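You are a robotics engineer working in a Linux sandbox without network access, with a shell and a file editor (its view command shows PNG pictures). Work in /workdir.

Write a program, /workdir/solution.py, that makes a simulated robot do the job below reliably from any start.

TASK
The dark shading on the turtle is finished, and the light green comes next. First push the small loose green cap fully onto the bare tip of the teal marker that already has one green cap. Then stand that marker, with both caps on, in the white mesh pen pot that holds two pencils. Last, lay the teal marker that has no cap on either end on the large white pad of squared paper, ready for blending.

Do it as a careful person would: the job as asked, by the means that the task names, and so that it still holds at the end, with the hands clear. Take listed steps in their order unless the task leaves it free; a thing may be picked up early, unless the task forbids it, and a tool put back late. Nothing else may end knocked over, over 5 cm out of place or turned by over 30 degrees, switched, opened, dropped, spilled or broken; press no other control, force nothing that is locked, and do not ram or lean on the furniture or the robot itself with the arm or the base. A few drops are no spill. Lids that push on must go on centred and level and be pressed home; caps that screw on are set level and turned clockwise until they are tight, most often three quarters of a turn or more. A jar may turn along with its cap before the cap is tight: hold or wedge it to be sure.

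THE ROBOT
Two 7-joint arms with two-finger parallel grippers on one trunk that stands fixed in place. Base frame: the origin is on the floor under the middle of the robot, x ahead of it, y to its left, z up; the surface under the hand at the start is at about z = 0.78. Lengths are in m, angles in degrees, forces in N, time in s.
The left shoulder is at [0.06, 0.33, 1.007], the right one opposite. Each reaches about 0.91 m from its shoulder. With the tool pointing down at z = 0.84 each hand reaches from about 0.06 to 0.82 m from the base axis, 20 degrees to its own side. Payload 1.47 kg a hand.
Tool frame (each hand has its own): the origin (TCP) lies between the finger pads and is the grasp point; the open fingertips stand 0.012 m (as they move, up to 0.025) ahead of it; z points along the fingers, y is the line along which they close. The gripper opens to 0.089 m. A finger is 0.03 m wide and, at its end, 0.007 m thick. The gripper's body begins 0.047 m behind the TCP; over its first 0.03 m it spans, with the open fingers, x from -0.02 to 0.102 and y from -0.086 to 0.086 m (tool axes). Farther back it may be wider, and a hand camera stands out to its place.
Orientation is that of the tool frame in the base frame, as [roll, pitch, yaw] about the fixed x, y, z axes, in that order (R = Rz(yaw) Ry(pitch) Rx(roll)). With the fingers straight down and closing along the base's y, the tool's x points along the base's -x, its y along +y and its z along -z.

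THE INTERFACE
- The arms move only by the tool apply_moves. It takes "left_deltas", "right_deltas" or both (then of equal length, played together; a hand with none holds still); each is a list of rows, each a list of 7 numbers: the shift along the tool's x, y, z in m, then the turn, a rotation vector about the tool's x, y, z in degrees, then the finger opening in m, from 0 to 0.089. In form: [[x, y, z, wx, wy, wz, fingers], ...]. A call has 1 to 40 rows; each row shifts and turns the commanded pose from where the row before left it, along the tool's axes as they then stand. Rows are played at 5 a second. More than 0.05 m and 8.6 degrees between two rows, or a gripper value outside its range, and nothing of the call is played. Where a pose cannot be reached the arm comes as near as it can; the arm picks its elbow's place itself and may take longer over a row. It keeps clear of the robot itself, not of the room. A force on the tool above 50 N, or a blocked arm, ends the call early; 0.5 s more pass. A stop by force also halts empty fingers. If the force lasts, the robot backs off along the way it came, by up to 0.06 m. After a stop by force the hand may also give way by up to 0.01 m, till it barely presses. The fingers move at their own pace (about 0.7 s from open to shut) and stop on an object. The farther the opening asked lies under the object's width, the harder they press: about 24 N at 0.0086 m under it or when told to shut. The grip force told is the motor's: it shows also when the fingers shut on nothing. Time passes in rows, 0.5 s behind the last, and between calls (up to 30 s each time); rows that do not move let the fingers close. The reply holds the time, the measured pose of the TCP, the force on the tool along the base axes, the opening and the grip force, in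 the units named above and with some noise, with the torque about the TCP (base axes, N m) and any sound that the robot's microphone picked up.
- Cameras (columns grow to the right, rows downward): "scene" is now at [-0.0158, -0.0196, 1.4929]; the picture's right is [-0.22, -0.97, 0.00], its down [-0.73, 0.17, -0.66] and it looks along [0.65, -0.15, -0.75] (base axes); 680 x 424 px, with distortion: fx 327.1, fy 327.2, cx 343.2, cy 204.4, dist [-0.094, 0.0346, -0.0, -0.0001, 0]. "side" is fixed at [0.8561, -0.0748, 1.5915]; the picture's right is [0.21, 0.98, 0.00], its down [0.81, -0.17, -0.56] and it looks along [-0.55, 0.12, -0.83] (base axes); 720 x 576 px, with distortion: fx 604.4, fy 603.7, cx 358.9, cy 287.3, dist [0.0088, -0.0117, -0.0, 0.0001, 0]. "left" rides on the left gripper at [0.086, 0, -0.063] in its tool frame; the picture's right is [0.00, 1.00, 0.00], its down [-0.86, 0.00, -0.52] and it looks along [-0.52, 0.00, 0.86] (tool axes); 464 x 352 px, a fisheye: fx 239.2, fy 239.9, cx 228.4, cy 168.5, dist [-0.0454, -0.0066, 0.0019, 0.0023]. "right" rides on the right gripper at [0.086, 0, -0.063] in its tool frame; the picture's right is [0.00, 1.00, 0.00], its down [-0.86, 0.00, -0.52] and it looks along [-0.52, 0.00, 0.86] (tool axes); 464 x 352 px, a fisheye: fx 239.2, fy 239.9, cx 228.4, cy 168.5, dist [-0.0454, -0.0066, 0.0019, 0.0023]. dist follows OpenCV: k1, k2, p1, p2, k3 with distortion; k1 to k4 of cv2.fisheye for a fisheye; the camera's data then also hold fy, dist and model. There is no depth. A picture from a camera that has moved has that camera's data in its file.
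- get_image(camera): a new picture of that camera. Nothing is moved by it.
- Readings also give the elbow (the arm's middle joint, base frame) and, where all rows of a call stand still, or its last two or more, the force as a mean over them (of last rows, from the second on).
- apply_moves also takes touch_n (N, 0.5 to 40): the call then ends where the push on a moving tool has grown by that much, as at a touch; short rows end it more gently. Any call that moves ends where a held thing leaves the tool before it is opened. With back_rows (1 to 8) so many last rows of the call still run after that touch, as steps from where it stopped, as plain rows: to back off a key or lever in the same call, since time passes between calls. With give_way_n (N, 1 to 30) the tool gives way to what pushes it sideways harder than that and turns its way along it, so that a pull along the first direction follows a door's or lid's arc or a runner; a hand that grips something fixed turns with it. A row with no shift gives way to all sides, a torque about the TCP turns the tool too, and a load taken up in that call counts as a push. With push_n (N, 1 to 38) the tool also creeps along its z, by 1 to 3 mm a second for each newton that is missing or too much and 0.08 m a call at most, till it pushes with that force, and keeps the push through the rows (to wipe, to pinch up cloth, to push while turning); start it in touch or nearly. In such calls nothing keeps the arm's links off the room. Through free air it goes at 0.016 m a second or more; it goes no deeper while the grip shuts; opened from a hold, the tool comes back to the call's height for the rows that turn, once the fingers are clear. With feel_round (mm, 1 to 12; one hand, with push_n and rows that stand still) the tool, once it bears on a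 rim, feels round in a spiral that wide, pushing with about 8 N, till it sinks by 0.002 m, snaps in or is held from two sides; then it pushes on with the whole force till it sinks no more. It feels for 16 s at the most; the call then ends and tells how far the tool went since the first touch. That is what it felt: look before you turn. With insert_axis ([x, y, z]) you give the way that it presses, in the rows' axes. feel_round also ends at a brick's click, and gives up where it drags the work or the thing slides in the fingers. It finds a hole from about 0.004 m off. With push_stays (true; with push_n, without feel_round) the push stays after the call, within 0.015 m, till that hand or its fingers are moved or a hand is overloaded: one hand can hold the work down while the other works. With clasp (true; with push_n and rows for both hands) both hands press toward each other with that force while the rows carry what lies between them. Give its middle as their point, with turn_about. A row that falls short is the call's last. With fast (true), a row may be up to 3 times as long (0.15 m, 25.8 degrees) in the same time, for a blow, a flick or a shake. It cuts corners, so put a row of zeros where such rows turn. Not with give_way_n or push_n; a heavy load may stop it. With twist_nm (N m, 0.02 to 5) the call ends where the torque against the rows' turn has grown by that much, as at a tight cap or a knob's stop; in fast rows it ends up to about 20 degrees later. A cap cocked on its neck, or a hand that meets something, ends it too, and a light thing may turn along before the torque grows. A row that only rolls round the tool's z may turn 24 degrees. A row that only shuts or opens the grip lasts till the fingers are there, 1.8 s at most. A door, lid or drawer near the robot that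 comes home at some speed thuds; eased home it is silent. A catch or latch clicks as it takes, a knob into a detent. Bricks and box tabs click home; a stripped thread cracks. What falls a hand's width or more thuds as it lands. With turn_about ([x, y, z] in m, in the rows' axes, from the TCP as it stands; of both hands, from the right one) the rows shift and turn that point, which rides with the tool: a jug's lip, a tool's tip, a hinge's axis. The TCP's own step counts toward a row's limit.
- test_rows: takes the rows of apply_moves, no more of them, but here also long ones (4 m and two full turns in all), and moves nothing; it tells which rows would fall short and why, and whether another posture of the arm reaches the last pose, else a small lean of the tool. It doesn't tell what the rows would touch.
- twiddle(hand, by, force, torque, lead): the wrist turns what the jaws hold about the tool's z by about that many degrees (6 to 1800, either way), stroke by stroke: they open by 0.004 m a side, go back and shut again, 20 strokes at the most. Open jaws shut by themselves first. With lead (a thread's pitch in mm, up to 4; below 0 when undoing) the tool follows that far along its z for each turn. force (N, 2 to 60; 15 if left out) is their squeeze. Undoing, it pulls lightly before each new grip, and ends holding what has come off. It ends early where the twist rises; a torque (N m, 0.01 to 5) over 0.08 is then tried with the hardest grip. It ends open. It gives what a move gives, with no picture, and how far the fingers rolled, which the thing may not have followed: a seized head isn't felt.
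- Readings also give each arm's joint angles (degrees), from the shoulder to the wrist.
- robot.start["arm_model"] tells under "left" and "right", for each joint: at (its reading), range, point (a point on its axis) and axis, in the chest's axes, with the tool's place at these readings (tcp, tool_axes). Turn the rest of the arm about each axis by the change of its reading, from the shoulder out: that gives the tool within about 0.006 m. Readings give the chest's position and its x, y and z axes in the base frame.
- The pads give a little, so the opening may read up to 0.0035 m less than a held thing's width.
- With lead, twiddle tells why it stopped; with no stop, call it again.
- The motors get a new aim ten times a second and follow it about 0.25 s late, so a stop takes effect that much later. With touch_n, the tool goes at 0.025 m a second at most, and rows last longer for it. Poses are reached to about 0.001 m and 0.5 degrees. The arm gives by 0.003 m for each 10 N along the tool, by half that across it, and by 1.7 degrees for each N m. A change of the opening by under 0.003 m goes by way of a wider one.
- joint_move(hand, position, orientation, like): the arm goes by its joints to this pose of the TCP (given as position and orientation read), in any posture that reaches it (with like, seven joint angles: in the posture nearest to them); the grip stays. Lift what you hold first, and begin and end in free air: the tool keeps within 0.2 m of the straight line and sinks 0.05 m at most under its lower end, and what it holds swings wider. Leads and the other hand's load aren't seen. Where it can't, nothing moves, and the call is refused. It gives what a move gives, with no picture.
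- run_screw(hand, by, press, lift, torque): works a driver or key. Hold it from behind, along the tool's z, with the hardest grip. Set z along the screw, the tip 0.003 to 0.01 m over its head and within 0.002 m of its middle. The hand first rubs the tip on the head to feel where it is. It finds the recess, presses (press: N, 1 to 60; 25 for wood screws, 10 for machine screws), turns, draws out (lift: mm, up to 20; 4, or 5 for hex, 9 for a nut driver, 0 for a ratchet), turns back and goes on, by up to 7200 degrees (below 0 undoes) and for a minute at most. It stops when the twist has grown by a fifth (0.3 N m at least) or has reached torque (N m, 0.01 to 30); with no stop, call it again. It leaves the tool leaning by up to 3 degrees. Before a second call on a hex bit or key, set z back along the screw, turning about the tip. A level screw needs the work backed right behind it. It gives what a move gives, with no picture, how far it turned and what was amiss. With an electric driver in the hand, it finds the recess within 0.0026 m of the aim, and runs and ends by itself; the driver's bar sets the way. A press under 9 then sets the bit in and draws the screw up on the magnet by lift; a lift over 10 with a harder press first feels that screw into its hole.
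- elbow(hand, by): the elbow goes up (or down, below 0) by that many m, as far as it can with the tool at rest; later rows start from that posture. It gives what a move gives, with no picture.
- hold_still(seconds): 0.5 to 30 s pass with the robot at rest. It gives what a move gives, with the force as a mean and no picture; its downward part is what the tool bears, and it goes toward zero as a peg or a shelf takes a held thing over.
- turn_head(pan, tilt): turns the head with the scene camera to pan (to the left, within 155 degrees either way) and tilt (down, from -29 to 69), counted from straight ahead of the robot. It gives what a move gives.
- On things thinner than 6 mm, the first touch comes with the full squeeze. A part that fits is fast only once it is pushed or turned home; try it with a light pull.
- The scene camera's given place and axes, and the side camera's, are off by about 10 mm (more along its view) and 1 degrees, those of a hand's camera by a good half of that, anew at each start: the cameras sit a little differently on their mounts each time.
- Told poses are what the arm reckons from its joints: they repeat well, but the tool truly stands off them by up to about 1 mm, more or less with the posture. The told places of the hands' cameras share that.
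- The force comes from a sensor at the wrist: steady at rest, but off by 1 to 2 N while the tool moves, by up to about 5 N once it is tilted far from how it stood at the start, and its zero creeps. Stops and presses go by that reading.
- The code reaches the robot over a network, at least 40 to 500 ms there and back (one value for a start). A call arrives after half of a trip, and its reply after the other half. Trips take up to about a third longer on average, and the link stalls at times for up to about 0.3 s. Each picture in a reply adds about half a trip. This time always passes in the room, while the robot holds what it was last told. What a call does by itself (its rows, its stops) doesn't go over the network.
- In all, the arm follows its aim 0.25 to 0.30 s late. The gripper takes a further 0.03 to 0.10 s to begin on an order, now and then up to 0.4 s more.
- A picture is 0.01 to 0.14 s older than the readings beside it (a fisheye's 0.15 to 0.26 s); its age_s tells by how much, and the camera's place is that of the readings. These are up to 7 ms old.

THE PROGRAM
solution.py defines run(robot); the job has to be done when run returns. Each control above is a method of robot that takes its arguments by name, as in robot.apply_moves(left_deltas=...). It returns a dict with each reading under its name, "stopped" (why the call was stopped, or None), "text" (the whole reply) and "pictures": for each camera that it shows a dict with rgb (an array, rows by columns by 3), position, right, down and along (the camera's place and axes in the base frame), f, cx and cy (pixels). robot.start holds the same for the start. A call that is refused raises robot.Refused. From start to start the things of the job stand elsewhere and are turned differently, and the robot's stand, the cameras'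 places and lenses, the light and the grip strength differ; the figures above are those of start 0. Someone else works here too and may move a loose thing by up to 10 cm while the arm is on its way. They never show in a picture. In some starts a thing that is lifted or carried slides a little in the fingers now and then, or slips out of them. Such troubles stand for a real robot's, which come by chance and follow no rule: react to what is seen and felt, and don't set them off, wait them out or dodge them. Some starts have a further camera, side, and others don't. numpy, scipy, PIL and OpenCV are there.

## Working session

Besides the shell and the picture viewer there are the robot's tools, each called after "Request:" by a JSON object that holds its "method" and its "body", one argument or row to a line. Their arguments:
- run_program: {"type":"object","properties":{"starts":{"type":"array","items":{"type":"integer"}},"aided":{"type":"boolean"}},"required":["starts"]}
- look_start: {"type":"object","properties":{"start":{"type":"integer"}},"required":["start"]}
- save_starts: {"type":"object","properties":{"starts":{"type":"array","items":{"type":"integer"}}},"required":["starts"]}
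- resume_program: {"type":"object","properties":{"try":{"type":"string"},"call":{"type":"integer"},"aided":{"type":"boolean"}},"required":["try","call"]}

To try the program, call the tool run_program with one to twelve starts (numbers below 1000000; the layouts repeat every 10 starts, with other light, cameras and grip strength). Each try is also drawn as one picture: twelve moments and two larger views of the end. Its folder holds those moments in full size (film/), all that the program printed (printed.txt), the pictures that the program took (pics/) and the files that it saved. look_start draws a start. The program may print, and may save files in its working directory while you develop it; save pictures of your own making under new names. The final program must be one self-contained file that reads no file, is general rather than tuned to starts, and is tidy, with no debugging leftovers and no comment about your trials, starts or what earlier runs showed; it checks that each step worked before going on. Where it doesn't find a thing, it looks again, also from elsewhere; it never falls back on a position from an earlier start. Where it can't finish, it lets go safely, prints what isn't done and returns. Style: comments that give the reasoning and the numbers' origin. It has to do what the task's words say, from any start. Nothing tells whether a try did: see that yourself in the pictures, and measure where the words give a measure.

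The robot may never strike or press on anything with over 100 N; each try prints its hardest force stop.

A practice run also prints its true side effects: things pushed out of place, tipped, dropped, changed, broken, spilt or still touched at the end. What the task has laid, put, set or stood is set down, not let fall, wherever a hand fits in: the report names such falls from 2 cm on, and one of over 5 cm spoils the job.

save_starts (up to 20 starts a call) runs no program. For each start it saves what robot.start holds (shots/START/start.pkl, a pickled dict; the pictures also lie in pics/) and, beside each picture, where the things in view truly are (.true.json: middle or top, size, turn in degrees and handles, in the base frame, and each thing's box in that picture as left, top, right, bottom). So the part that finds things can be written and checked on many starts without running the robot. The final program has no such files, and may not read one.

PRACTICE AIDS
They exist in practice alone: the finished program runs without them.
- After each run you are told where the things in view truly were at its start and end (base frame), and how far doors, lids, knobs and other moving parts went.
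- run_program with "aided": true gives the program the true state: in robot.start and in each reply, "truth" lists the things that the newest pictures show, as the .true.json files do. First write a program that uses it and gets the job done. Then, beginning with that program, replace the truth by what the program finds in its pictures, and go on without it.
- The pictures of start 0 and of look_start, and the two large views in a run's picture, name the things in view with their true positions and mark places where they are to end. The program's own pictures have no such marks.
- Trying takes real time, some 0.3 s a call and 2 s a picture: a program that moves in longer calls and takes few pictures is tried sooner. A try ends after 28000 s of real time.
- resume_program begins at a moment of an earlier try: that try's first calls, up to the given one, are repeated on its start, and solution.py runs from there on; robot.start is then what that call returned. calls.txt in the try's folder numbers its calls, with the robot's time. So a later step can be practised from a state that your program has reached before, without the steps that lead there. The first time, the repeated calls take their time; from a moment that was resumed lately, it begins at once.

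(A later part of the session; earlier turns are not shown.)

```bash
cd /workdir; cat src/a_geom.py src/b_cam.py src/c_things.py
```

```text
"""Caps a marker, stands it in the pen pot and lays the other marker on the pad.

The hand cameras are first calibrated on the grain of the table. Each thing is then found by fitting
a model of its shape and colours to their pictures, and is looked at again just before a hand acts
on it. One hand holds the marker out while the other presses the cap on. Each step is checked; after
a mishap the step starts anew from what the hands hold and the cameras see by then.
"""

import functools
import itertools

import cv2
import numpy as np
from scipy import ndimage
from scipy.spatial.distance import cdist
from scipy.spatial.transform import Rotation

# ---------------------------------------------------------------- geometry
# Poses are 4 x 4 matrices in the base frame, lengths are in m.

EX, EY, EZ = np.eye(3)


def unit(v):
    v = np.asarray(v, float)
    return v / (np.linalg.norm(v, axis=-1, keepdims=True) + 1e-12)


def pose(axes=np.eye(3), origin=(0, 0, 0)):
    T = np.eye(4)
    T[:3, :3], T[:3, 3] = axes, origin
    return T


def shift(v):
    return pose(origin=v)


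def turn(axis, degrees):
    return pose(Rotation.from_rotvec(unit(axis) * np.radians(degrees)).as_matrix())


def frame(origin, z, y):
    """The pose at origin with this z axis and with its y axis as near to y as can be."""
    z = unit(z)
    y = unit(y - z * np.dot(y, z))
    return pose(np.column_stack([np.cross(y, z), y, z]), origin)


def nudge(v):
    """The pose made of a shift v[:3] and a rotation vector v[3:6] (radians)."""
    return pose(cv2.Rodrigues(np.asarray(v[3:6], float))[0], v[:3])


def inverse(T):
    return pose(T[:3, :3].T, -T[:3, :3].T @ T[:3, 3])


def apply(T, points):
    """Points given in the axes of T, in the base frame; with a stack of poses, once for each."""
    moved = np.asarray(points, float) @ np.swapaxes(T[..., :3, :3], -1, -2)
    return moved + (T[:3, 3] if T.ndim == 2 else T[:, None, :3, 3])


def heading(degrees):
    """Level unit vectors, counted from the base's x toward its y."""
    a = np.radians(degrees)
    return np.stack([np.cos(a), np.sin(a), np.zeros_like(a)], -1)


def planar(spots, yaws):
    """A stack of level poses: each yaw at each spot."""
    T = np.tile([turn(EZ, yaw) for yaw in yaws], (len(spots), 1, 1))
    T[:, :3, 3] = np.repeat(spots, len(yaws), 0)
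    return T


def difference(A, B):
    """How far pose B is from pose A: (m, degrees)."""
    D = inverse(A) @ B
    return np.linalg.norm(D[:3, 3]), np.degrees(Rotation.from_matrix(D[:3, :3]).magnitude())


def downward(position, yaw, lean=(0, 0)):
    """A tool pose with the fingers down and the camera looking toward the heading yaw.
    lean (degrees) swings the fingers toward the base's x and y."""
    R = Rotation.from_rotvec([lean[1], -lean[0], 0], degrees=True) * Rotation.from_euler("xyz", [180, 0, 180 + yaw], degrees=True)
    return pose(R.as_matrix(), position)


def move_balls(poses, balls):
    """Shapes are covered by balls: rows of x, y, z, radius. Places them as apply places points."""
    centres = apply(np.asarray(poses), balls[:, :3])
    return np.concatenate([centres, balls[:, 3:] + 0 * centres[..., :1]], -1)


def gaps(stack, others):
    """For each set of balls in a stack, its least gap to the other balls."""
    return np.array([(cdist(own[:, :3], others[:, :3]) - own[:, 3:] - others[:, 3]).min(initial=1) for own in stack])


def lowest(stack):
    """For each set of balls in a stack, the height of its lowest point."""
    return (stack[..., 2] - stack[..., 3]).min(-1)


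def to_segment(points, a, b):
    """Distances of points from the straight piece a-b."""
    s = np.clip((points - a) @ (b - a) / np.dot(b - a, b - a), 0, 1)
    return np.linalg.norm(points - a - s[..., None] * (b - a), axis=-1)


def climb(score, T, middle, normal, reach, angle, count=5):
    """The best-scoring pose near T on ever finer grids. It slides in the plane with this normal by
    about reach, and turns in it about its own point middle by about angle."""
    for scale in 0.5 ** np.arange(4):
        steps = np.linspace(-scale, scale, count if scale == 1 else 5)
        plane = frame(apply(T, middle), normal, np.eye(3)[np.abs(normal).argmin()])
        spots = np.array(list(itertools.product(steps * reach, steps * reach, [0])))
        poses = plane @ planar(spots, np.unique(steps * angle)) @ inverse(plane) @ T
        scores = score(poses)
        T = poses[scores.argmax()]
    return scores.max(), T


def robust_fit(residuals, x, spread, tolerance, steps=4):
    """Gauss-Newton fit of x, which is expected at 0 within spread. The residuals come in units of
    their noise; those well beyond tolerance are mismatches and count little."""
    for _ in range(steps):
        r = residuals(x)
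        J = np.column_stack([(residuals(x + 0.01 * d) - r) / 0.01 for d in np.diag(spread)])
        weight = 1 / (1 + (r / tolerance) ** 2)
        x = x - spread * np.linalg.solve(J.T * weight @ J + np.eye(len(x)), J.T @ (weight * r) + x / spread)
    return x


# ---------------------------------------------------------------- arm kinematics

class Chain:
    """The joints of one arm, from robot.start["arm_model"]; works on many postures at once."""

    def __init__(self, model, chest):
        self.zero = np.radians(model["at"])
        # With the forearm rolled further than this, or the wrist bent backward, the arm's postures are hard to foresee.
        self.limits = np.array(model["range"])
        self.limits[4], self.limits[5, 0] = (-115, 115), 0
        self.points = apply(chest, model["point"])
        self.axes = unit(model["axis"]) @ chest[:3, :3].T
        self.tool = chest @ pose(Rotation.from_matrix(np.transpose(model["tool_axes"])).as_matrix(), model["tcp"])

    def forward(self, q):
        """Tool poses, joint places and joint axes for postures q (n x 7, radians)."""
        R, t = np.tile(np.eye(3), (len(q), 1, 1)), np.zeros((len(q), 3))
        points, axes = [], []
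        for i in range(7):
            points.append(R @ self.points[i] + t)
            axes.append(R @ self.axes[i])
            R = R @ Rotation.from_rotvec((q[:, i:i + 1] - self.zero[i]) * self.axes[i]).as_matrix()
            t = points[-1] - R @ self.points[i]
        T = np.tile(np.eye(4), (len(q), 1, 1))
        T[:, :3, :3], T[:, :3, 3] = R @ self.tool[:3, :3], R @ self.tool[:3, 3] + t
        return T, np.stack(points, 1), np.stack(axes, 1)

    def solve(self, goals, start):
        """Postures for tool poses, and a strain for each: about 0 if easy, infinite if out of reach.
        The arm has a joint to spare and moves its joints as little as it can, so the posture
        nearest to start is the one it will take. Postures are in degrees."""
        goals, start = np.array(goals), np.radians(start)
        q = np.tile(start, (len(goals), 1))
        # A first guess: swing the shoulder toward the goal and leave the rest of the turn to the last joint.
        out, now = goals[:, :2, 3] - self.points[0, :2], self.forward(q[:1])[0][0, :2, 3] - self.points[0, :2]
        q[:, 0] += self.axes[0, 2] * (np.arctan2(out[:, 1], out[:, 0]) - np.arctan2(now[1], now[0]))
        T, _, axes = self.forward(q)
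        D = T[:, :3, :3].transpose(0, 2, 1) @ goals[:, :3, :3]
        q[:, 6] += np.sum(axes[:, 6] * T[:, :3, 2], 1) * np.arctan2(D[:, 1, 0] - D[:, 0, 1], D[:, 0, 0] + D[:, 1, 1])
        lever, pull = 0.2, 0.003 ** 2  # weigh a turn against a shift, and staying near start against both
        for _ in range(22):
            q[:, 6] = (q[:, 6] + np.pi) % (2 * np.pi) - np.pi
            T, points, axes = self.forward(q)
            spin = Rotation.from_matrix(goals[:, :3, :3] @ T[:, :3, :3].transpose(0, 2, 1)).as_rotvec()
            miss = np.hstack([goals[:, :3, 3] - T[:, :3, 3], lever * spin])
            Jt = np.concatenate([np.cross(axes, T[:, None, :3, 3] - points), lever * axes], 2)
            damping = 3 * pull + 0.3 * np.sum(miss ** 2, 1)
            q = q + np.linalg.solve(Jt @ Jt.transpose(0, 2, 1) + damping[:, None, None] * np.eye(7),
                                    Jt @ miss[..., None] + pull * (start - q)[..., None])[..., 0]
        q = np.degrees(q)
        spare = np.minimum(q - self.limits[:, 0], self.limits[:, 1] - q).min(1)
        # Shoulder to wrist is 0.649 m with the arm straight; it moves badly over the last few cm.
        stretch = np.linalg.norm(points[:, 4] - points[:, 0], axis=1)
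        strain = 3 * np.maximum(0, 1 - spare / 35) ** 2 + (np.maximum(0, stretch - 0.58) / 0.05) ** 2
        strain[(np.linalg.norm(miss, axis=1) > 0.002) | (spare < 4) | (stretch > 0.638)] = np.inf
        return q, strain


# ---------------------------------------------------------------- cameras

TEAL, GREEN, WHITE, RED = range(4)


def ramp(value, none, full):
    return np.clip((value - none) / (full - none), 0, 1)


def log_colour(rgb):
    """log(R / G), log(B / G) and log G: light and shade change only the last. 6 tames the grain of black."""
    r, g, b = np.moveaxis(np.log(rgb + 6), -1, 0)
    return np.stack([r - g, b - g, g], -1)


def wood_tint(views, table):
    """The middling colour of the work area, which is the wood's as this camera renders it."""
    points = Chart((0.3, -0.45), (0.7, 0.45), table, 0.005).points
    return np.median(np.vstack([log_colour(view.sample(points)[view.shows(points)]) for view in views]), 0)


class View:
    """One picture with its camera. mount is what calibration found to add to the told pose, tint is
    the wood's colour in this camera, screens are boxes (pose, corner, opposite corner) that hide things."""

    def __init__(self, picture, mount=np.eye(4), tint=None, screens=()):
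        self.rgb, self.tint, self.screens = np.asarray(picture["rgb"], np.float32), tint, screens
        axes = np.column_stack([picture["right"], picture["down"], picture["along"]])
        self.told = pose(Rotation.from_matrix(axes).as_matrix(), picture["position"])
        self.pose = self.told @ mount
        self.focal = np.array([picture["f"], picture.get("fy", picture["f"])])
        self.centre = np.array([picture["cx"], picture["cy"]])
        self.dist = np.concatenate([picture.get("dist", []), np.zeros(5)])
        self.fisheye = picture.get("model") == "fisheye"

    def colours(self):
        """How surely each pixel is TEAL, GREEN, WHITE and RED, from 0 to 1. With white paper at (0, 0),
        (log R/G, log B/G) measures (0.18, -0.19) for the wood, (-0.1 to -0.8, 0.1) for a barrel,
        (-0.3, -1) for a cap and (1, -0.1) for the red pencil."""
        u, v, light = np.moveaxis(log_colour(cv2.GaussianBlur(self.rgb, (0, 0), 0.6)) - self.tint, -1, 0)
        # The exposure changes from picture to picture, so brightness is counted from the wood in this one.
        light = light - np.median(np.append(light[np.hypot(u, v) < 0.08], 0))
        u, v = u + 0.18, v - 0.19
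        teal = ramp(u, -0.02, -0.18) * ramp(v, -0.32, -0.18) * ramp(light, 0.35, 0.05) * ramp(light, -2.2, -1.8)
        green = ramp(v, -0.25, -0.55) * ramp(u, 0.02, -0.12)
        white = ramp(light + v, -0.15, 0.35) * ramp(np.hypot(u, v), 0.24, 0.12)
        return np.float32(np.stack([teal, green, white, ramp(u, 0.3, 0.6) * ramp(v, -0.45, -0.3)], -1))

    def _stretch(self, angle):
        k = self.dist
        return angle * (1 + k[0] * angle ** 2 + k[1] * angle ** 4 + k[2] * angle ** 6 + k[3] * angle ** 8)

    def project(self, points):
        """Pixels of points; far outside the picture for those the lens doesn't take in."""
        P = (np.asarray(points) - self.pose[:3, 3]) @ self.pose[:3, :3]
        radius = np.linalg.norm(P[..., :2], axis=-1, keepdims=True) + 1e-12
        angle = np.arctan2(radius, P[..., 2:])
        if self.fisheye:
            flat = P[..., :2] / radius * self._stretch(angle)
        else:
            k1, k2, p1, p2, k3 = self.dist[:5]
            x, y = np.moveaxis(P[..., :2] / np.maximum(P[..., 2:], 1e-3), -1, 0)
            r2 = x * x + y * y
            gain = 1 + r2 * (k1 + r2 * (k2 + r2 * k3))
            flat = np.stack([x * gain + 2 * p1 * x * y + p2 * (r2 + 2 * x * x),
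                             y * gain + p1 * (r2 + 2 * y * y) + 2 * p2 * x * y], -1)
        # The fisheyes' image circle ends a little over 1 rad from the axis.
        return np.where(angle < 1.02, flat * self.focal + self.centre, -1e3)

    def rays(self, pixels):
        """Directions of a fisheye's pixels in the camera's own axes."""
        flat = (pixels - self.centre) / self.focal
        radius = np.linalg.norm(flat, axis=-1, keepdims=True) + 1e-12
        angles = np.linspace(0, 1.4, 700)
        angle = np.interp(radius, self._stretch(angles), angles)
        return np.concatenate([flat / radius * np.sin(angle), np.cos(angle)], -1)

    def depth(self):
        """How far each pixel sees before a screen is in the way; 0 along the picture's border."""
        depth = np.pad(np.full(np.array(self.rgb.shape[:2]) - 6, 9, np.float32), 3)
        if self.screens:
            rays = np.float32(self.rays(np.indices(depth.shape[::-1]).T)).reshape(-1, 3).T
        for T, low, high in self.screens:
            camera = np.float32(inverse(T) @ self.pose)
            a, b = (np.float32([low, high])[..., None] - camera[:3, 3:]) / (camera[:3, :3] @ rays + 1e-9)
            enter, leave = np.minimum(a, b).max(0), np.maximum(a, b).min(0)
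            depth = np.minimum(depth, np.where((0 < enter) & (enter < leave), enter, 9).reshape(depth.shape))
        return depth

    def shows(self, points):
        """Which points lie in the picture and aren't behind a screen."""
        return self.sample(points, cv2.erode(self.depth, np.ones((3, 3)))) > np.linalg.norm(points - self.pose[:3, 3], axis=-1)

    def sample(self, points, image=None):
        """The picture's colours (or another image's values) where these points appear."""
        return pick(self.rgb if image is None else image, self.project(points))


def pick(image, pixels):
    """Bilinear values of an image at pixels (... x 2); 0 outside."""
    grid = np.asarray(pixels, np.float32)
    flat = grid.reshape(-1, 2)
    padded = np.resize(flat, (len(flat) // 512 + 1, 512, 2))  # cv2.remap limits each side's length
    values = cv2.remap(image, padded, None, cv2.INTER_LINEAR)
    return values.reshape((-1,) + image.shape[2:])[:len(flat)].reshape(grid.shape[:-1] + image.shape[2:])


class Chart:
    """A level grid of points (rows along x, columns along y) on which pictures are laid flat."""

    def __init__(self, low, high, z, step):
        self.low, self.step, self.z = np.asarray(low, float), step, z
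        count = np.round((np.asarray(high) - self.low) / step).astype(int) + 1
        self.points = self.place(np.moveaxis(np.indices(count), 0, -1))

    def place(self, cells):
        xy = self.low + np.asarray(cells) * self.step
        return np.concatenate([xy, np.full(xy.shape[:-1] + (1,), self.z)], -1)


def match_grain(a, b, table, reach):
< truncated lines 318-468 >
...operty
    def middle(self):
        return EZ * np.mean(self.ends)

    def own_balls(self):
        low, high = self.ends
        z = np.linspace(low + HALF, high - HALF, int((high - low) / 0.012) + 1)
        return np.column_stack([0 * z, 0 * z, z, 0 * z + HALF])

    def profile(self, z):
        """Half widths and colours at these places along it."""
        start, end, wide, narrow, colour = np.array(self.parts)[np.searchsorted([part[1] for part in self.parts[:-1]], z)].T
        return wide + (narrow - wide) * (z - start) / (end - start), colour.astype(int)

    def lying(self, spots, yaws):
        return planar(spots, yaws) @ frame([0, 0, 0], EX, EY) @ shift(-self.middle)

    def guesses(self, view, table):
        poses = self.lying(spots_of(TEAL, view, table + HALF, 0.004), np.arange(0, 360, 6))
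        z = np.linspace(*self.ends, 10)[1:-1]
        spine = view.sample(apply(poses, np.outer(z, EZ)), view.colours)[:, np.arange(len(z)), self.profile(z)[1]]
        return poses[spine.mean(1) > 0.35]

    def outline(self, poses, view):
        """Its outline in a view, for a stack of poses: the points and the way outward at each, in its own
        axes, then their colours and which of them belong to its two ends."""
        eye = np.einsum("nij,ni->nj", poses[:, :3, :3], view.pose[:3, 3] - poses[:, :3, 3])[:, None]
        near = unit(eye * [1, 1, 0])
        across = np.cross(EZ, near)
        points, outward, colours = [], [], []
        z = np.linspace(self.ends[0] + 0.002, self.ends[1] - 0.002, 32)
        half, colour = self.profile(z)
        for way in (1, -1):
            normal = unit(way * across + near * HALF / np.linalg.norm(eye[..., :2], axis=-1, keepdims=True))
            # The line of sight grazes a rounded square toward the cube root of its normal.
            points.append(on_section(np.where(half[:, None] < HALF, normal, np.cbrt(normal)), half[:, None]) + np.outer(z, EZ))
            outward.append(normal + 0 * points[-1])
            colours.append(colour)
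        seams = [(part[1], 1) for part, after in zip(self.parts, self.parts[1:]) if part[4] != after[4]]
        spread = np.linspace(-0.6, 0.6, 5)[:, None]
        for z, way in [(self.ends[0], -1), (self.ends[1], 1)] + seams:
            half, colour = self.profile(np.full(len(spread), z))
            # An end whose face is in sight has its outline on the far side.
            facing = (z in self.ends) & ((eye[..., 2:] - z) * way > 0)
            points.append(on_section(np.where(facing, -near, near) + across * spread, half[:, None]) + z * EZ)
            outward.append(way * unit(np.cross(eye - points[-1], across)))
            colours.append(colour)
        piece = np.repeat(np.arange(len(colours)), [len(colour) for colour in colours])
        return np.hstack(points), np.hstack(outward), np.hstack(colours), (piece == 2) | (piece == 3)

    def score(self, poses, view, alone=True):
        """Its colours have to show inside its outline and to stop there. Each quarter of its length has
        to fit and nothing may go on beyond its ends, or one marker or cap would pass for the other;
        but not so where it isn't alone: in fingers or in the pot."""
        points, outward, colour, end = self.outline(poses, view)
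        rim = apply(poses, points)
        pixels = view.project(rim)
        step = view.project(apply(poses, points + outward * 0.001)) - pixels  # for 1 mm
        blur, index = unit(step), np.arange(len(colour))
        half = self.profile(points[0, :, 2])[0]
        fit = gloss = goes_on = 0
        for margin in (0.5, 1.5, 3.5):  # mm: wide margins find it, narrow ones place it
            inside = pick(view.colours, pixels - np.minimum(margin, half[:, None] * 1000) * step - 0.5 * blur)
            outside = pick(view.colours, pixels + margin * step + 1.5 * blur)
            fit += inside[:, index, colour] * (1 - outside[:, index, colour]) / 3
            gloss += inside[..., WHITE] / 3
            goes_on += outside[:, end][..., [TEAL, GREEN]].max(-1).mean(1) / 3
        # A point counts for the length of outline it stands for; thin tips blur away and count less.
        weight = np.linalg.norm(np.gradient(pixels, axis=1), axis=-1)
        weight = np.minimum(weight, 2 * np.median(weight, 1, keepdims=True) + 1) * half / HALF
        # Gloss turns the plastic white, which speaks neither for it nor against it.
        seen = weight * view.shows(rim + unit(view.pose[:3, 3] - rim) * 0.003) * (1 - 0.8 * gloss)
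        fit = np.minimum(fit / (1 - 0.8 * gloss), 1)
        whole = mean_in_sight(fit, seen, weight.sum(1) * (0.7 if alone else 0.15) + 1)
        if not alone:
            return whole
        quarter = np.minimum(np.interp(points[0, :, 2], self.ends, [0, 4]).astype(int), 3) == np.arange(4)[:, None]
        doubt = 0.15 * weight @ quarter.T + 0.1
        quarters = ((fit * seen) @ quarter.T + 0.7 * whole[:, None] * doubt) / (seen @ quarter.T + doubt)
        return (whole + quarters.min(1)) / 2 * (1 - goes_on)

    def study(self, view):
        """Places it exactly. Its height stays: one picture tells that worse than the table does."""
        play = [0.004, 0.004, 0.0001, 0.001, 0.001, np.radians(self.play)]
        self.pose, = fit_outlines([(self, shift(apply(self.pose, self.middle)), play)], [view])


class Cap(Pen):
    """A loose cap, which may stand or lie."""
    play, sure = 24, 0.68
    flats = 0  # what the pictures so far tell of how it is turned; see corners()

    def __init__(self, name):
        super().__init__(name, CAP_PARTS)

    def guesses(self, view, table):
        return np.concatenate([self.lying(spots_of(GREEN, view, table + HALF, 0.004), np.arange(0, 180, 20)),
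                               planar(spots_of(GREEN, view, table + CAP_LENGTH / 2, 0.004, 5), [0]) @ shift(-self.middle)])

    def score(self, poses, view, alone=True):
        """Lying against the turtle's shell it loses part of its outline. It makes up for that by being
        green from end to end, for which the shell alone is 6 mm too short."""
        core = (heading(np.arange(0, 360, 90))[:, None] * 0.0045 + np.outer(np.linspace(0.002, CAP_LENGTH - 0.002, 8), EZ)).reshape(-1, 3)
        solid = ramp(view.sample(apply(poses, core), view.colours)[..., GREEN].mean(1), 0.9, 0.97)
        return super().score(poses, view, alone) * (1 + 0.25 * solid * (np.abs(poses[:, 2, 2]) < 0.1) * alone)

    def grooves(self, view):
        """How much darker thin lines are where its three grooves belong, 22 to 28 mm from the mouth,
        than at the other end. Grooves give 0.01 to 0.1, plain plastic about 0.001."""
        near = unit(apply(inverse(self.pose), view.pose[:3, 3]) * [1, 1, 0])
        z = np.linspace(0, CAP_LENGTH, 141)
        skin = on_section(near + np.cross(EZ, near) * np.linspace(-0.6, 0.6, 9)[:, None], HALF)[:, None] + np.outer(z, EZ)
        lines = ndimage.black_tophat(log_colour(view.sample(apply(self.pose, skin)))[..., 2].mean(0), 13)
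        return (lines - lines[::-1])[(z > 0.0205) & (z < 0.0295)].mean()

    def corners(self, view):
        """How a cap that stands is turned, as a complex number: its angle is four times the heading of a flat,
        its size how well that shows. Of a ring just outside the flats, only the four corners are green both
        at the cap's top and at its foot."""
        angles = np.arange(0, 360, 5)
        rings = heading(angles)[:, None, None] * np.linspace(HALF, 0.009, 9)[:, None, None] + np.outer(self.ends, self.pose[:3, 2])
        green = view.sample(self.pose[:3, 3] + rings, view.colours)[..., GREEN].min(2).mean(1)
        return -green @ np.exp(4j * np.radians(angles))

    def study(self, view):
        """Its outline is the same from both ends; the grooves tell them apart. Seen steeply, as on a cap
        that stands, they may not show at all, but a cap hardly ever comes to stand mouth up."""
        super().study(view)
        if abs(self.pose[2, 2]) > 0.7:
            # Fingers would jam on its corners. Gloss can hide these in one picture, so all that showed it count.
            self.flats = self.flats * (len(self.views) > 1) + self.corners(view)
            self.pose = frame(self.pose[:3, 3], self.pose[:3, 2], heading(np.angle(self.flats, deg=True) / 4))
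        evidence = sum(map(self.grooves, self.views)) + 0.02 * self.pose[2, 2]
        self.clear = abs(evidence) > 0.008
        if evidence < 0:
            self.pose = self.pose @ shift(EZ * CAP_LENGTH) @ turn(EY, 180)


class Pot(Thing):
    """The pen pot: its pose is on the table under its middle, its pencils are pairs of end points in its axes."""
    middle, play, sure = EZ * POT_HEIGHT / 2, 0, 0.45
    pencils = ()

    def own_balls(self):
        ring = heading(np.arange(0, 360, 12)) * POT_RADIUS
        wall = np.concatenate([ring + EZ * z for z in POT_HEIGHT * np.array([1, 0.7, 0.4, 0.1])])
        parts = [np.insert(wall, 3, 0.002, 1)]
        parts += [np.insert(np.linspace(*ends, 22), 3, PENCIL_RADIUS, 1) for ends in self.pencils]
        return np.concatenate(parts)

    def guesses(self, view, table):
        return planar(spots_of(WHITE, view, table, 0.004, 11), [0])

    def score(self, poses, view):
        """The mesh hardly shows; the rim is a white ring and the foot a white disc."""
        ring = heading(np.arange(0, 360, 10))

        def white(radius, z):
            return view.sample(apply(poses, ring * radius + EZ * z), view.colours)[..., WHITE]

        def band(z, values):
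            return mean_in_sight(values, view.shows(apply(poses, ring * POT_RADIUS + EZ * z)), 24)

        rim = white(POT_RADIUS, POT_HEIGHT) - (white(POT_RADIUS + 0.005, POT_HEIGHT) + white(POT_RADIUS - 0.005, POT_HEIGHT)) / 2
        foot = white(POT_RADIUS - 0.001, 0.009) - white(POT_RADIUS + 0.006, 0.006)  # its wall is 9 mm high
        return np.sqrt(np.maximum(band(POT_HEIGHT, rim), 0) * np.maximum(band(0, foot), 0))

    def study(self, view):
        """Finds the red and the green pencil, which lean side by side from the floor's edge over the
        opposite rim. Keeps what it knew if they don't show well."""
        reach = POT_RADIUS - 0.0045 - PENCIL_RADIUS
        offsets, yaws = np.arange(-0.016, 0.0161, 0.002), np.arange(0, 360, 3)
        chord = np.sqrt(reach ** 2 - offsets ** 2)
        feet = np.column_stack([-chord, offsets, 0 * chord + POT_FLOOR + PENCIL_RADIUS])
        slopes = unit(np.column_stack([2 * chord, 0 * chord, POT_HEIGHT - feet[:, 2]]))
        # The mesh pales their lower parts, and their upper ends are sharpened.
        points = feet[:, None] + slopes[:, None] * np.linspace(0.04, PENCIL_LENGTH - 0.025, 16)[:, None]
        points = apply(self.pose @ planar([np.zeros(3)], yaws), points.reshape(-1, 3)).reshape(len(yaws), len(offsets), -1, 3)
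        across = np.cross(unit(points - view.pose[:3, 3]), unit(points[:, :, -1:] - points[:, :, :1]))
        stripes = [view.sample(points + unit(across) * by, view.colours) for by in (-0.002, 0.002, -0.008, 0.008)]
        # A pencil that points at the camera would fit any speck of its colour, so its seen length counts too.
        fit = (stripes[0] + stripes[1]) / 2 * (1 - (stripes[2] + stripes[3]) / 2) * ramp(np.linalg.norm(across, axis=-1, keepdims=True), 0, 0.6)
        fit = np.array([mean_in_sight(fit[..., colour], view.shows(points), 12) for colour in (RED, GREEN)])
        # Seen from the side, the offset across the pot hardly shows; small ones are likelier.
        fit -= 300 * offsets ** 2
        both = fit.max(2).sum(0)
        self.clear = both.max() > 0.6
        if self.clear:
            spin = turn(EZ, yaws[both.argmax()])
            self.pencils = [apply(spin, [feet[i], feet[i] + slopes[i] * PENCIL_LENGTH]) for i in fit[:, both.argmax()].argmax(1)]


def border(length, width):
    """Points round a level rectangle, and the way outward at each."""
    steps = np.linspace(-0.46, 0.46, 10)[:, None]
    sides = [(out, np.cross(EZ, out)) for out in (EX, EY, -EX, -EY)]
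    return (np.vstack([(out / 2 + along * steps) * [length, width, 0] for out, along in sides]),
            np.repeat([out for out, _ in sides], len(steps), 0))


def paper_edge(view, poses, points, outward, creamier):
    """How well each point lies on the edge of white paper, which may lie on other paper that is
    less creamy (creamier = 1) or more so (-1); pad and card differ by 0.04 in log(R / B)."""
    pixels = [view.project(apply(poses, points + outward * way)) for way in (-1, 1)]
    white = [pick(view.colours, at)[..., WHITE] for at in pixels]
    cream = [log_colour(pick(view.rgb, at)) @ [1, -1, 0] for at in pixels]
    return white[0] * np.maximum(1 - white[1], 0.6 * ramp(creamier * (cream[0] - cream[1]), 0.01, 0.04))


class Pad(Thing):
    """The pad: its pose is at the middle of its top, card is the pose of the turtle card in its axes."""
    play, sure = 5, 0.6
    card = None

    def guesses(self, view, table):
        return planar(spots_of(WHITE, view, table + PAD_HEIGHT, 0.012, 5), np.arange(0, 90, 10))

    def score(self, poses, view):
        """A white square of its size, with the turtle on it and with wood or creamier card round it."""
        points, outward = border(PAD_SIDE, PAD_SIDE)
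        # Wide margins find it, narrow ones place it.
        edge = np.mean([paper_edge(view, poses, points, outward * margin, -1) for margin in (0.003, 0.007, 0.013)], 0)
        edge *= view.sample(apply(poses, points * 0.7), view.colours)[..., WHITE]
        face = apply(poses, Chart((-0.08, -0.08), (0.08, 0.08), 0, 0.02).points.reshape(-1, 3))
        turtle = view.sample(face, view.colours)[..., GREEN].max(1)
        return mean_in_sight(edge, view.shows(apply(poses, points)), 30) * (0.7 + 0.3 * (turtle > 0.5))

    def study(self, view):
        """Finds the card by the turtle's shell and by its edges, in the best of the last pictures."""
        points, outward = border(CARD_LENGTH, CARD_WIDTH)
        ring = heading(np.arange(0, 360, 30))

        def score(poses, view):
            green = [view.sample(apply(poses, EX * TURTLE + ring * radius), view.colours)[..., GREEN].mean(1) for radius in (0.01, 0.019)]
            edge = paper_edge(view, poses, points, outward * 0.004, 1) + view.sample(apply(poses, points * 0.9), view.colours)[..., WHITE]
            return (green[0] - green[1]) * mean_in_sight(edge / 2, view.shows(apply(poses, points)), 36)

        best, self.card = 0.3, None
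        for view in self.views:
            shells = spots_of(GREEN, view, self.pose[2, 3], 0.005)
            poses = planar(shells[np.linalg.norm(shells - self.pose[:3, 3], axis=1) < PAD_SIDE * 0.7], np.arange(0, 360, 5)) @ shift(-EX * TURTLE)
            if len(poses):
                fit, T = climb(lambda stack: score(stack, view), poses[score(poses, view).argmax()], self.middle, EZ, 0.004, 3)
                if fit > best:
                    best, self.card = fit, inverse(self.pose) @ T
        self.clear = self.card is not None
```

```bash
cd /workdir; cat src/e_arm.py
```

```text
# ---------------------------------------------------------------- hands and their moves

FINGERTIP = 0.0255  # how far the ends of nearly shut fingers stand ahead of the TCP
# Finger openings: to travel and look, to come down round a pen with 10 mm to spare a side, and to let go of one.
OPEN, GAPE, AJAR = 0.06, 0.034, 0.025
EASY_POSTURE = [45, -15, -30, 110, -5, 70, -100]  # elbow up and a little outward
ROW_SHIFT, ROW_TURN = 0.035, 8  # brisk, yet under the limits of a row
CLUTTER = 0.025  # stamps and boxes are lower than this; they aren't looked for but passed over
TALL = 0.175  # the pencils, and a marker that stands in the pot, are lower than this


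class Mishap(Exception):
    """A step went wrong in a way that a fresh look and another go may mend."""


def line(start, goal, step=ROW_SHIFT):
    """Poses one row apart from start (left out) to goal."""
    far, angle = difference(start, goal)
    count = int(max(far / step, angle / ROW_TURN)) + 1
    spin = Rotation.from_matrix(start[:3, :3].T @ goal[:3, :3]).as_rotvec()
    return [shift((goal - start)[:3, 3] * s) @ start @ nudge([0, 0, 0, *spin * s]) for s in np.arange(1, count + 1) / count]


def crowding(room):
    """A cost for passing near things: none from 0.025 m on, unbearable under 0.003 m."""
    return np.where(room < 0.003, np.inf, 4 * np.maximum(0, 1 - room / 0.025) ** 2)


def gripper_balls(opening):
    """Balls that cover a gripper, its camera and its wrist, in the tool's axes."""
    balls = [(0.09, 0, -0.075, 0.033), (0.06, 0, -0.105, 0.025), (0, 0, -0.18, 0.05), (0, 0, -0.24, 0.055)]
    for side in (1, -1):
        y = side * opening / 2
        balls += [(x, y + side * 0.004, z, 0.0045) for x in (-0.011, 0, 0.011) for z in (0.021, 0.011, 0)]
        balls += [(0, y + side * 0.008, -0.014, 0.016), (0, y + side * 0.02, -0.034, 0.018),
                  (0, y * 0.7 + side * 0.032, -0.058, 0.02), (0, side * 0.022, -0.098, 0.042), (0, side * 0.015, -0.135, 0.045)]
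    return np.array(balls)


def gripper_screens(T, width):
    """Boxes round the body, the fingers and their links of a gripper at pose T, for View."""
    screens = [(T, (-0.042, -0.05, -0.35), (0.042, 0.05, -0.048))]
    for side in (1, -1):
        y = side * width / 2
        screens += [(T, (-0.015, y, -0.014), (0.015, y + side * 0.012, FINGERTIP)),
                    (T, (-0.019, y + side * 0.004, -0.04), (0.019, y + side * 0.03, -0.014)),
                    (T, (-0.019, side * 0.006, -0.08), (0.019, y + side * 0.045, -0.035))]
    return screens


class Hand:
    """One arm with its gripper and its camera."""

    def __init__(self, name, start):
        self.name, self.side = name, 1 if name == "left" else -1
        self.chain = Chain(start["arm_model"][name], pose(np.transpose(start["chest axes"]), start["chest position"]))
        self.opening = OPEN  # as last asked for
        self.mount, self.tint = np.eye(4), None  # of its camera
        self.load, self.hold = None, None  # the thing held, and its pose in the tool's axes
        self.tangled = False  # whether it has just fallen short, so that its posture needs seeing to
        self.missed = []  # all poses that it has fallen short of
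        # Beside the head camera's view of the table, above everything on it, and with the wrist mid-range.
        self.rest = downward([0.30, self.side * 0.58, 1.05], self.side * 70)
        self.read(start)

    def read(self, reply):
        angles = Rotation.from_euler("xyz", reply[self.name + "_orientation"], degrees=True)
        self.pose = pose(angles.as_matrix(), reply[self.name + "_position"])
        self.joints = np.array(reply[self.name + "_joint angles"])
        self.width = reply[self.name + "_gripper_width"]
        if self.load:
            self.load.pose = self.pose @ self.hold

    def own_balls(self):
        """Balls that cover the gripper and its load, in the tool's axes."""
        if not self.load:
            return gripper_balls(self.opening)
        return np.vstack([gripper_balls(2 * HALF), move_balls(self.hold, self.load.own_balls())])

    def arm_balls(self, poses):
        """Balls along the arm for each of these tool poses; two arms can't come nearer than 0.13 m."""
        points = self.chain.forward(np.radians(self.chain.solve(poses, self.joints)[0]))[1]
        centres = np.hstack([np.linspace(points[:, 0], points[:, 3], 4, False, axis=1), np.linspace(points[:, 3], points[:, 4], 7, axis=1)])
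        return np.insert(centres, 3, 0.065, 2)

    def balls(self, poses):
        return np.hstack([move_balls(poses, self.own_balls()), self.arm_balls(poses)])

    def swivel(self):
        """By how many degrees the elbow is swung away from straight above the line from shoulder to wrist."""
        shoulder, elbow, wrist = self.chain.forward(np.radians([self.joints]))[1][0, [0, 3, 4]]
        return np.degrees(np.arccos(unit(np.cross(wrist - shoulder, elbow - shoulder)) @ unit(np.cross(wrist - shoulder, EZ))))

    def strain(self, poses):
        return self.chain.solve(poses, self.joints)[1]


class Rig:
    """The robot: keeps its readings, moves its hands round the known things, takes pictures."""

    def __init__(self, robot, things):
        self.robot, self.things = robot, things
        self.hands = [Hand(name, robot.start) for name in ("left", "right")]
        self.table = 0.78  # as told; calibration measures it
        # The x amid the things as they are first found. Loads are handled about there, so that what
        # falls and rolls stays clear of the table's front edge and of the clutter at the back.
        self.middle = None
        self.heard = ""  # all sounds so far
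        self.mishaps = 0  # since a step last worked

    def other(self, hand):
        return self.hands[1 - self.hands.index(hand)]

    def hand_with(self, thing):
        return next((hand for hand in self.hands if hand.load is thing), None)

    def call(self, control, **arguments):
        try:
            reply = getattr(self.robot, control)(**arguments)
        except self.robot.Refused as refusal:
            raise Mishap(f"{control} was refused: {refusal}")
        self.heard += str(reply.get("heard", ""))
        for hand in self.hands:
            hand.read(reply)
        # Fingers that were told to shut come together when what they held is gone.
        lost = [hand for hand in self.hands if hand.load and hand.width < HALF]
        names = " and ".join(hand.load.name for hand in lost)
        for hand in lost:
            fallen, hand.load = hand.load, None
            fallen.lose()
            fallen.last = None
        if lost:
            raise Mishap(f"{names} slipped out of the fingers")
        return reply

    def look(self, hand, loads=False):
        """A view from the hand's camera. Held things count as screens, unless they are what is looked at."""
        screens = []
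        for each in self.hands:
            screens += gripper_screens(each.pose, each.width)
            if each.load and not loads:
                low, high = each.load.ends
                screens.append((each.load.pose, (-0.01, -0.01, low - 0.004), (0.01, 0.01, high + 0.004)))
        return View(self.robot.get_image(camera=hand.name)["pictures"][hand.name], hand.mount, hand.tint, screens)

    def play(self, paths, step=ROW_SHIFT, **options):
        """Takes hands through lists of poses, together. Tells whether that was stopped on the way."""
        rows = {}
        for hand, path in paths.items():
            poses = [hand.pose]
            for goal in path:
                poses += line(poses[-1], goal, step) if not np.allclose(poses[-1], goal) else []
            moves = [inverse(A) @ B for A, B in zip(poses, poses[1:])]
            rows[hand] = [[*D[:3, 3], *Rotation.from_matrix(D[:3, :3]).as_rotvec(degrees=True)] for D in moves]
        # Two still rows outlast the arm's lag and a picture's age.
        count = max(map(len, rows.values())) + 2
        for first in range(0, count, 40):
            deltas = {hand.name + "_deltas": [[*map(float, row), hand.opening] for row in (own + [[0] * 6] * count)[first:min(first + 40, count)]]
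                      for hand, own in rows.items()}
            if self.call("apply_moves", **deltas, **options)["stopped"]:
                return True
        return False

    def move(self, paths, step=ROW_SHIFT):
        """The same through free air, where each hand has to arrive."""
        stopped = self.play(paths, step)
        for hand, path in paths.items():
            far, angle = difference(hand.pose, path[-1])
            if stopped or far > 0.005 or angle > 3:
                hand.tangled = self.other(hand).tangled = True
                hand.missed.append(path[-1])
                raise Mishap(f"the {hand.name} hand didn't get where it should")

    def feel(self, hand, path, force):
        """Creeps along a path; tells whether the hand met something. Rows of 2 mm keep that gentle."""
        return self.play({hand: path}, step=0.002, touch_n=force)

    def set_fingers(self, hand, opening):
        hand.opening = opening
        self.call("apply_moves", **{hand.name + "_deltas": [[0] * 6 + [opening]] * 3})

    def obstacles(self, *but):
        """The balls of the things that stand or lie on the table."""
        return np.vstack([thing.balls() for thing in self.things if not self.hand_with(thing) and thing not in but])

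    def unknown(self):
        """How high things may stand whose places aren't known."""
        return TALL if any(isinstance(thing, Pot) and thing.pose is None for thing in self.things) else CLUTTER

    def effort(self, hand, poses):
        """The cost of each pose to the arm. The pose it has already is the cheapest, so that a fresh look
        doesn't overturn a plan. So that no plan is tried for ever, poses that it has fallen short of cost
        more, and with each mishap the liking shifts at random."""
        poses = np.asarray(poses)
        joints, cost = hand.chain.solve(poses, hand.joints)
        scale = np.array([1, 1, 1, 20])  # 0.02 m weigh as much as 15 degrees
        here, *missed = [np.minimum(np.linalg.norm((poses - T)[:, :3] * scale, axis=(1, 2)), 1) for T in [hand.pose] + hand.missed]
        cost += here + np.abs(joints - hand.joints).max(1) / 300 + sum(3 * (1 - apart) for apart in missed)
        whim = np.sin(np.sum(poses[:, :3] * scale * np.random.default_rng(self.mishaps).normal(size=(3, 4)), axis=(1, 2)))
        return cost + min(0.15 * self.mishaps, 0.6) * whim

    def route(self, hand, goal):
        """A path to goal, and how tight it is: 0 with all the room wanted, 1 within 6 mm of something."""
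        other, own = self.other(hand), hand.own_balls()
        others = np.vstack([self.obstacles(), other.balls([other.pose])[0]])

        def room(poses):
            stack = move_balls(poses, own)
            return np.minimum(gaps(stack, others), lowest(stack) - self.table - CLUTTER).min()

        # The tool's attitude follows the joints on their way, so that the wrist never winds past its end.
        joints, far = hand.chain.solve([goal], hand.joints)[0][0], difference(hand.pose, goal)[0]
        count = int(max(np.abs(joints - hand.joints).max() / 7, far / 0.03)) + 2
        swing = hand.chain.forward(np.radians(np.linspace(hand.joints, joints, count)))[0]
        tops = []
        for T in (hand.pose, goal):
            rises = np.arange(0, 0.4, 0.02)
            tops.append(T[2, 3] + rises[np.isfinite(hand.strain([shift(EZ * (rise + 0.02)) @ T for rise in rises]))].max(initial=0))
        wanted, options = min(0.025, room([hand.pose, goal]) - 0.002), []
        # A load goes as low as it safely can, so it hasn't far to fall; an empty hand that goes far stays high.
        hang = max(T[2, 3] - lowest(move_balls(T, own)) for T in (hand.pose, goal))
        least = hang + (self.unknown() if hand.load else TALL) if far > 0.1 else 0
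        for height in self.table + np.arange(min(least, 0.38), 0.39, 0.04):
            A, B = [shift(EZ * max(0, min(height, top) - T[2, 3])) @ T for T, top in zip((hand.pose, goal), tops)]
            across = [pose(T[:3, :3], at) for T, at in zip(swing, np.linspace(A[:3, 3], B[:3, 3], count))]
            path = line(hand.pose, A) + across[1:-1] + [B] + line(B, goal)
            options.append((max(wanted - room(path), 0), height, path))
        short, _, path = min(options, key=lambda option: option[:2])
        return path, short / max(wanted - 0.006, 0.002)

    def follow(self, hand, path):
        """A long move. Turns of the tool swing the elbow aside and that adds up, so it is raised again."""
        self.move({hand: path})
        if hand.swivel() > 25:
            self.call("elbow", hand=hand.name, by=0.3)

    def go(self, hand, goal, spare=0.05):
        """Takes a hand to goal, after taking the other away if the arms would come nearer than spare."""
        path, tight = self.route(hand, goal)
        other = self.other(hand)
        beside = gaps(hand.balls([hand.pose] + path), other.balls([other.pose])[0])
        if beside.min() < min(spare, beside[0] - 0.003) or tight > (1 if other.load else 0.2):
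            self.withdraw(other)
            path, tight = self.route(hand, goal)
        if tight > 1:
            raise Mishap(f"there is no clear way for the {hand.name} hand")
        self.follow(hand, path)

    def withdraw(self, hand):
        """Takes a hand to its own side: to rest if it is empty, else to some free place low over the table."""
        if hand.load:
            poses = [downward([x, hand.side * 0.42, self.table + z], yaw)
                     for x, z, yaw in itertools.product((self.middle - 0.08, self.middle), np.arange(0.09, 0.4, 0.04), range(0, 360, 30))]
            stack = move_balls(poses, hand.own_balls())
            room = np.minimum(gaps(stack, self.obstacles()) - 0.03, lowest(stack) - self.table - self.unknown())
            goal = poses[np.argmin(self.effort(hand, poses) + crowding(room) + 5 * lowest(stack))]
            return self.follow(hand, self.route(hand, goal)[0])
        hand.opening = OPEN
        if difference(hand.pose, hand.rest)[0] > 0.01 and self.play({hand: self.route(hand, hand.rest)[0]}):
            raise Mishap(f"the {hand.name} hand was stopped on its way to rest")
        # An arm's posture drifts as it works. Out here a move by the joints meets nothing and sets it right.
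        easy = hand.chain.solve([hand.rest], EASY_POSTURE)[0][0]
        if np.abs(easy - hand.joints).max() > 25:
            self.call("joint_move", hand=hand.name, position=hand.rest[:3, 3].tolist(), like=easy.tolist(),
                      orientation=Rotation.from_matrix(hand.rest[:3, :3]).as_euler("xyz", degrees=True).tolist())

    def untangle(self, hand):
        """Gives an arm that has fallen short an easier posture."""
        hand.tangled = False
        self.call("elbow", hand=hand.name, by=0.3)
        if not hand.load:
            self.withdraw(hand)
```

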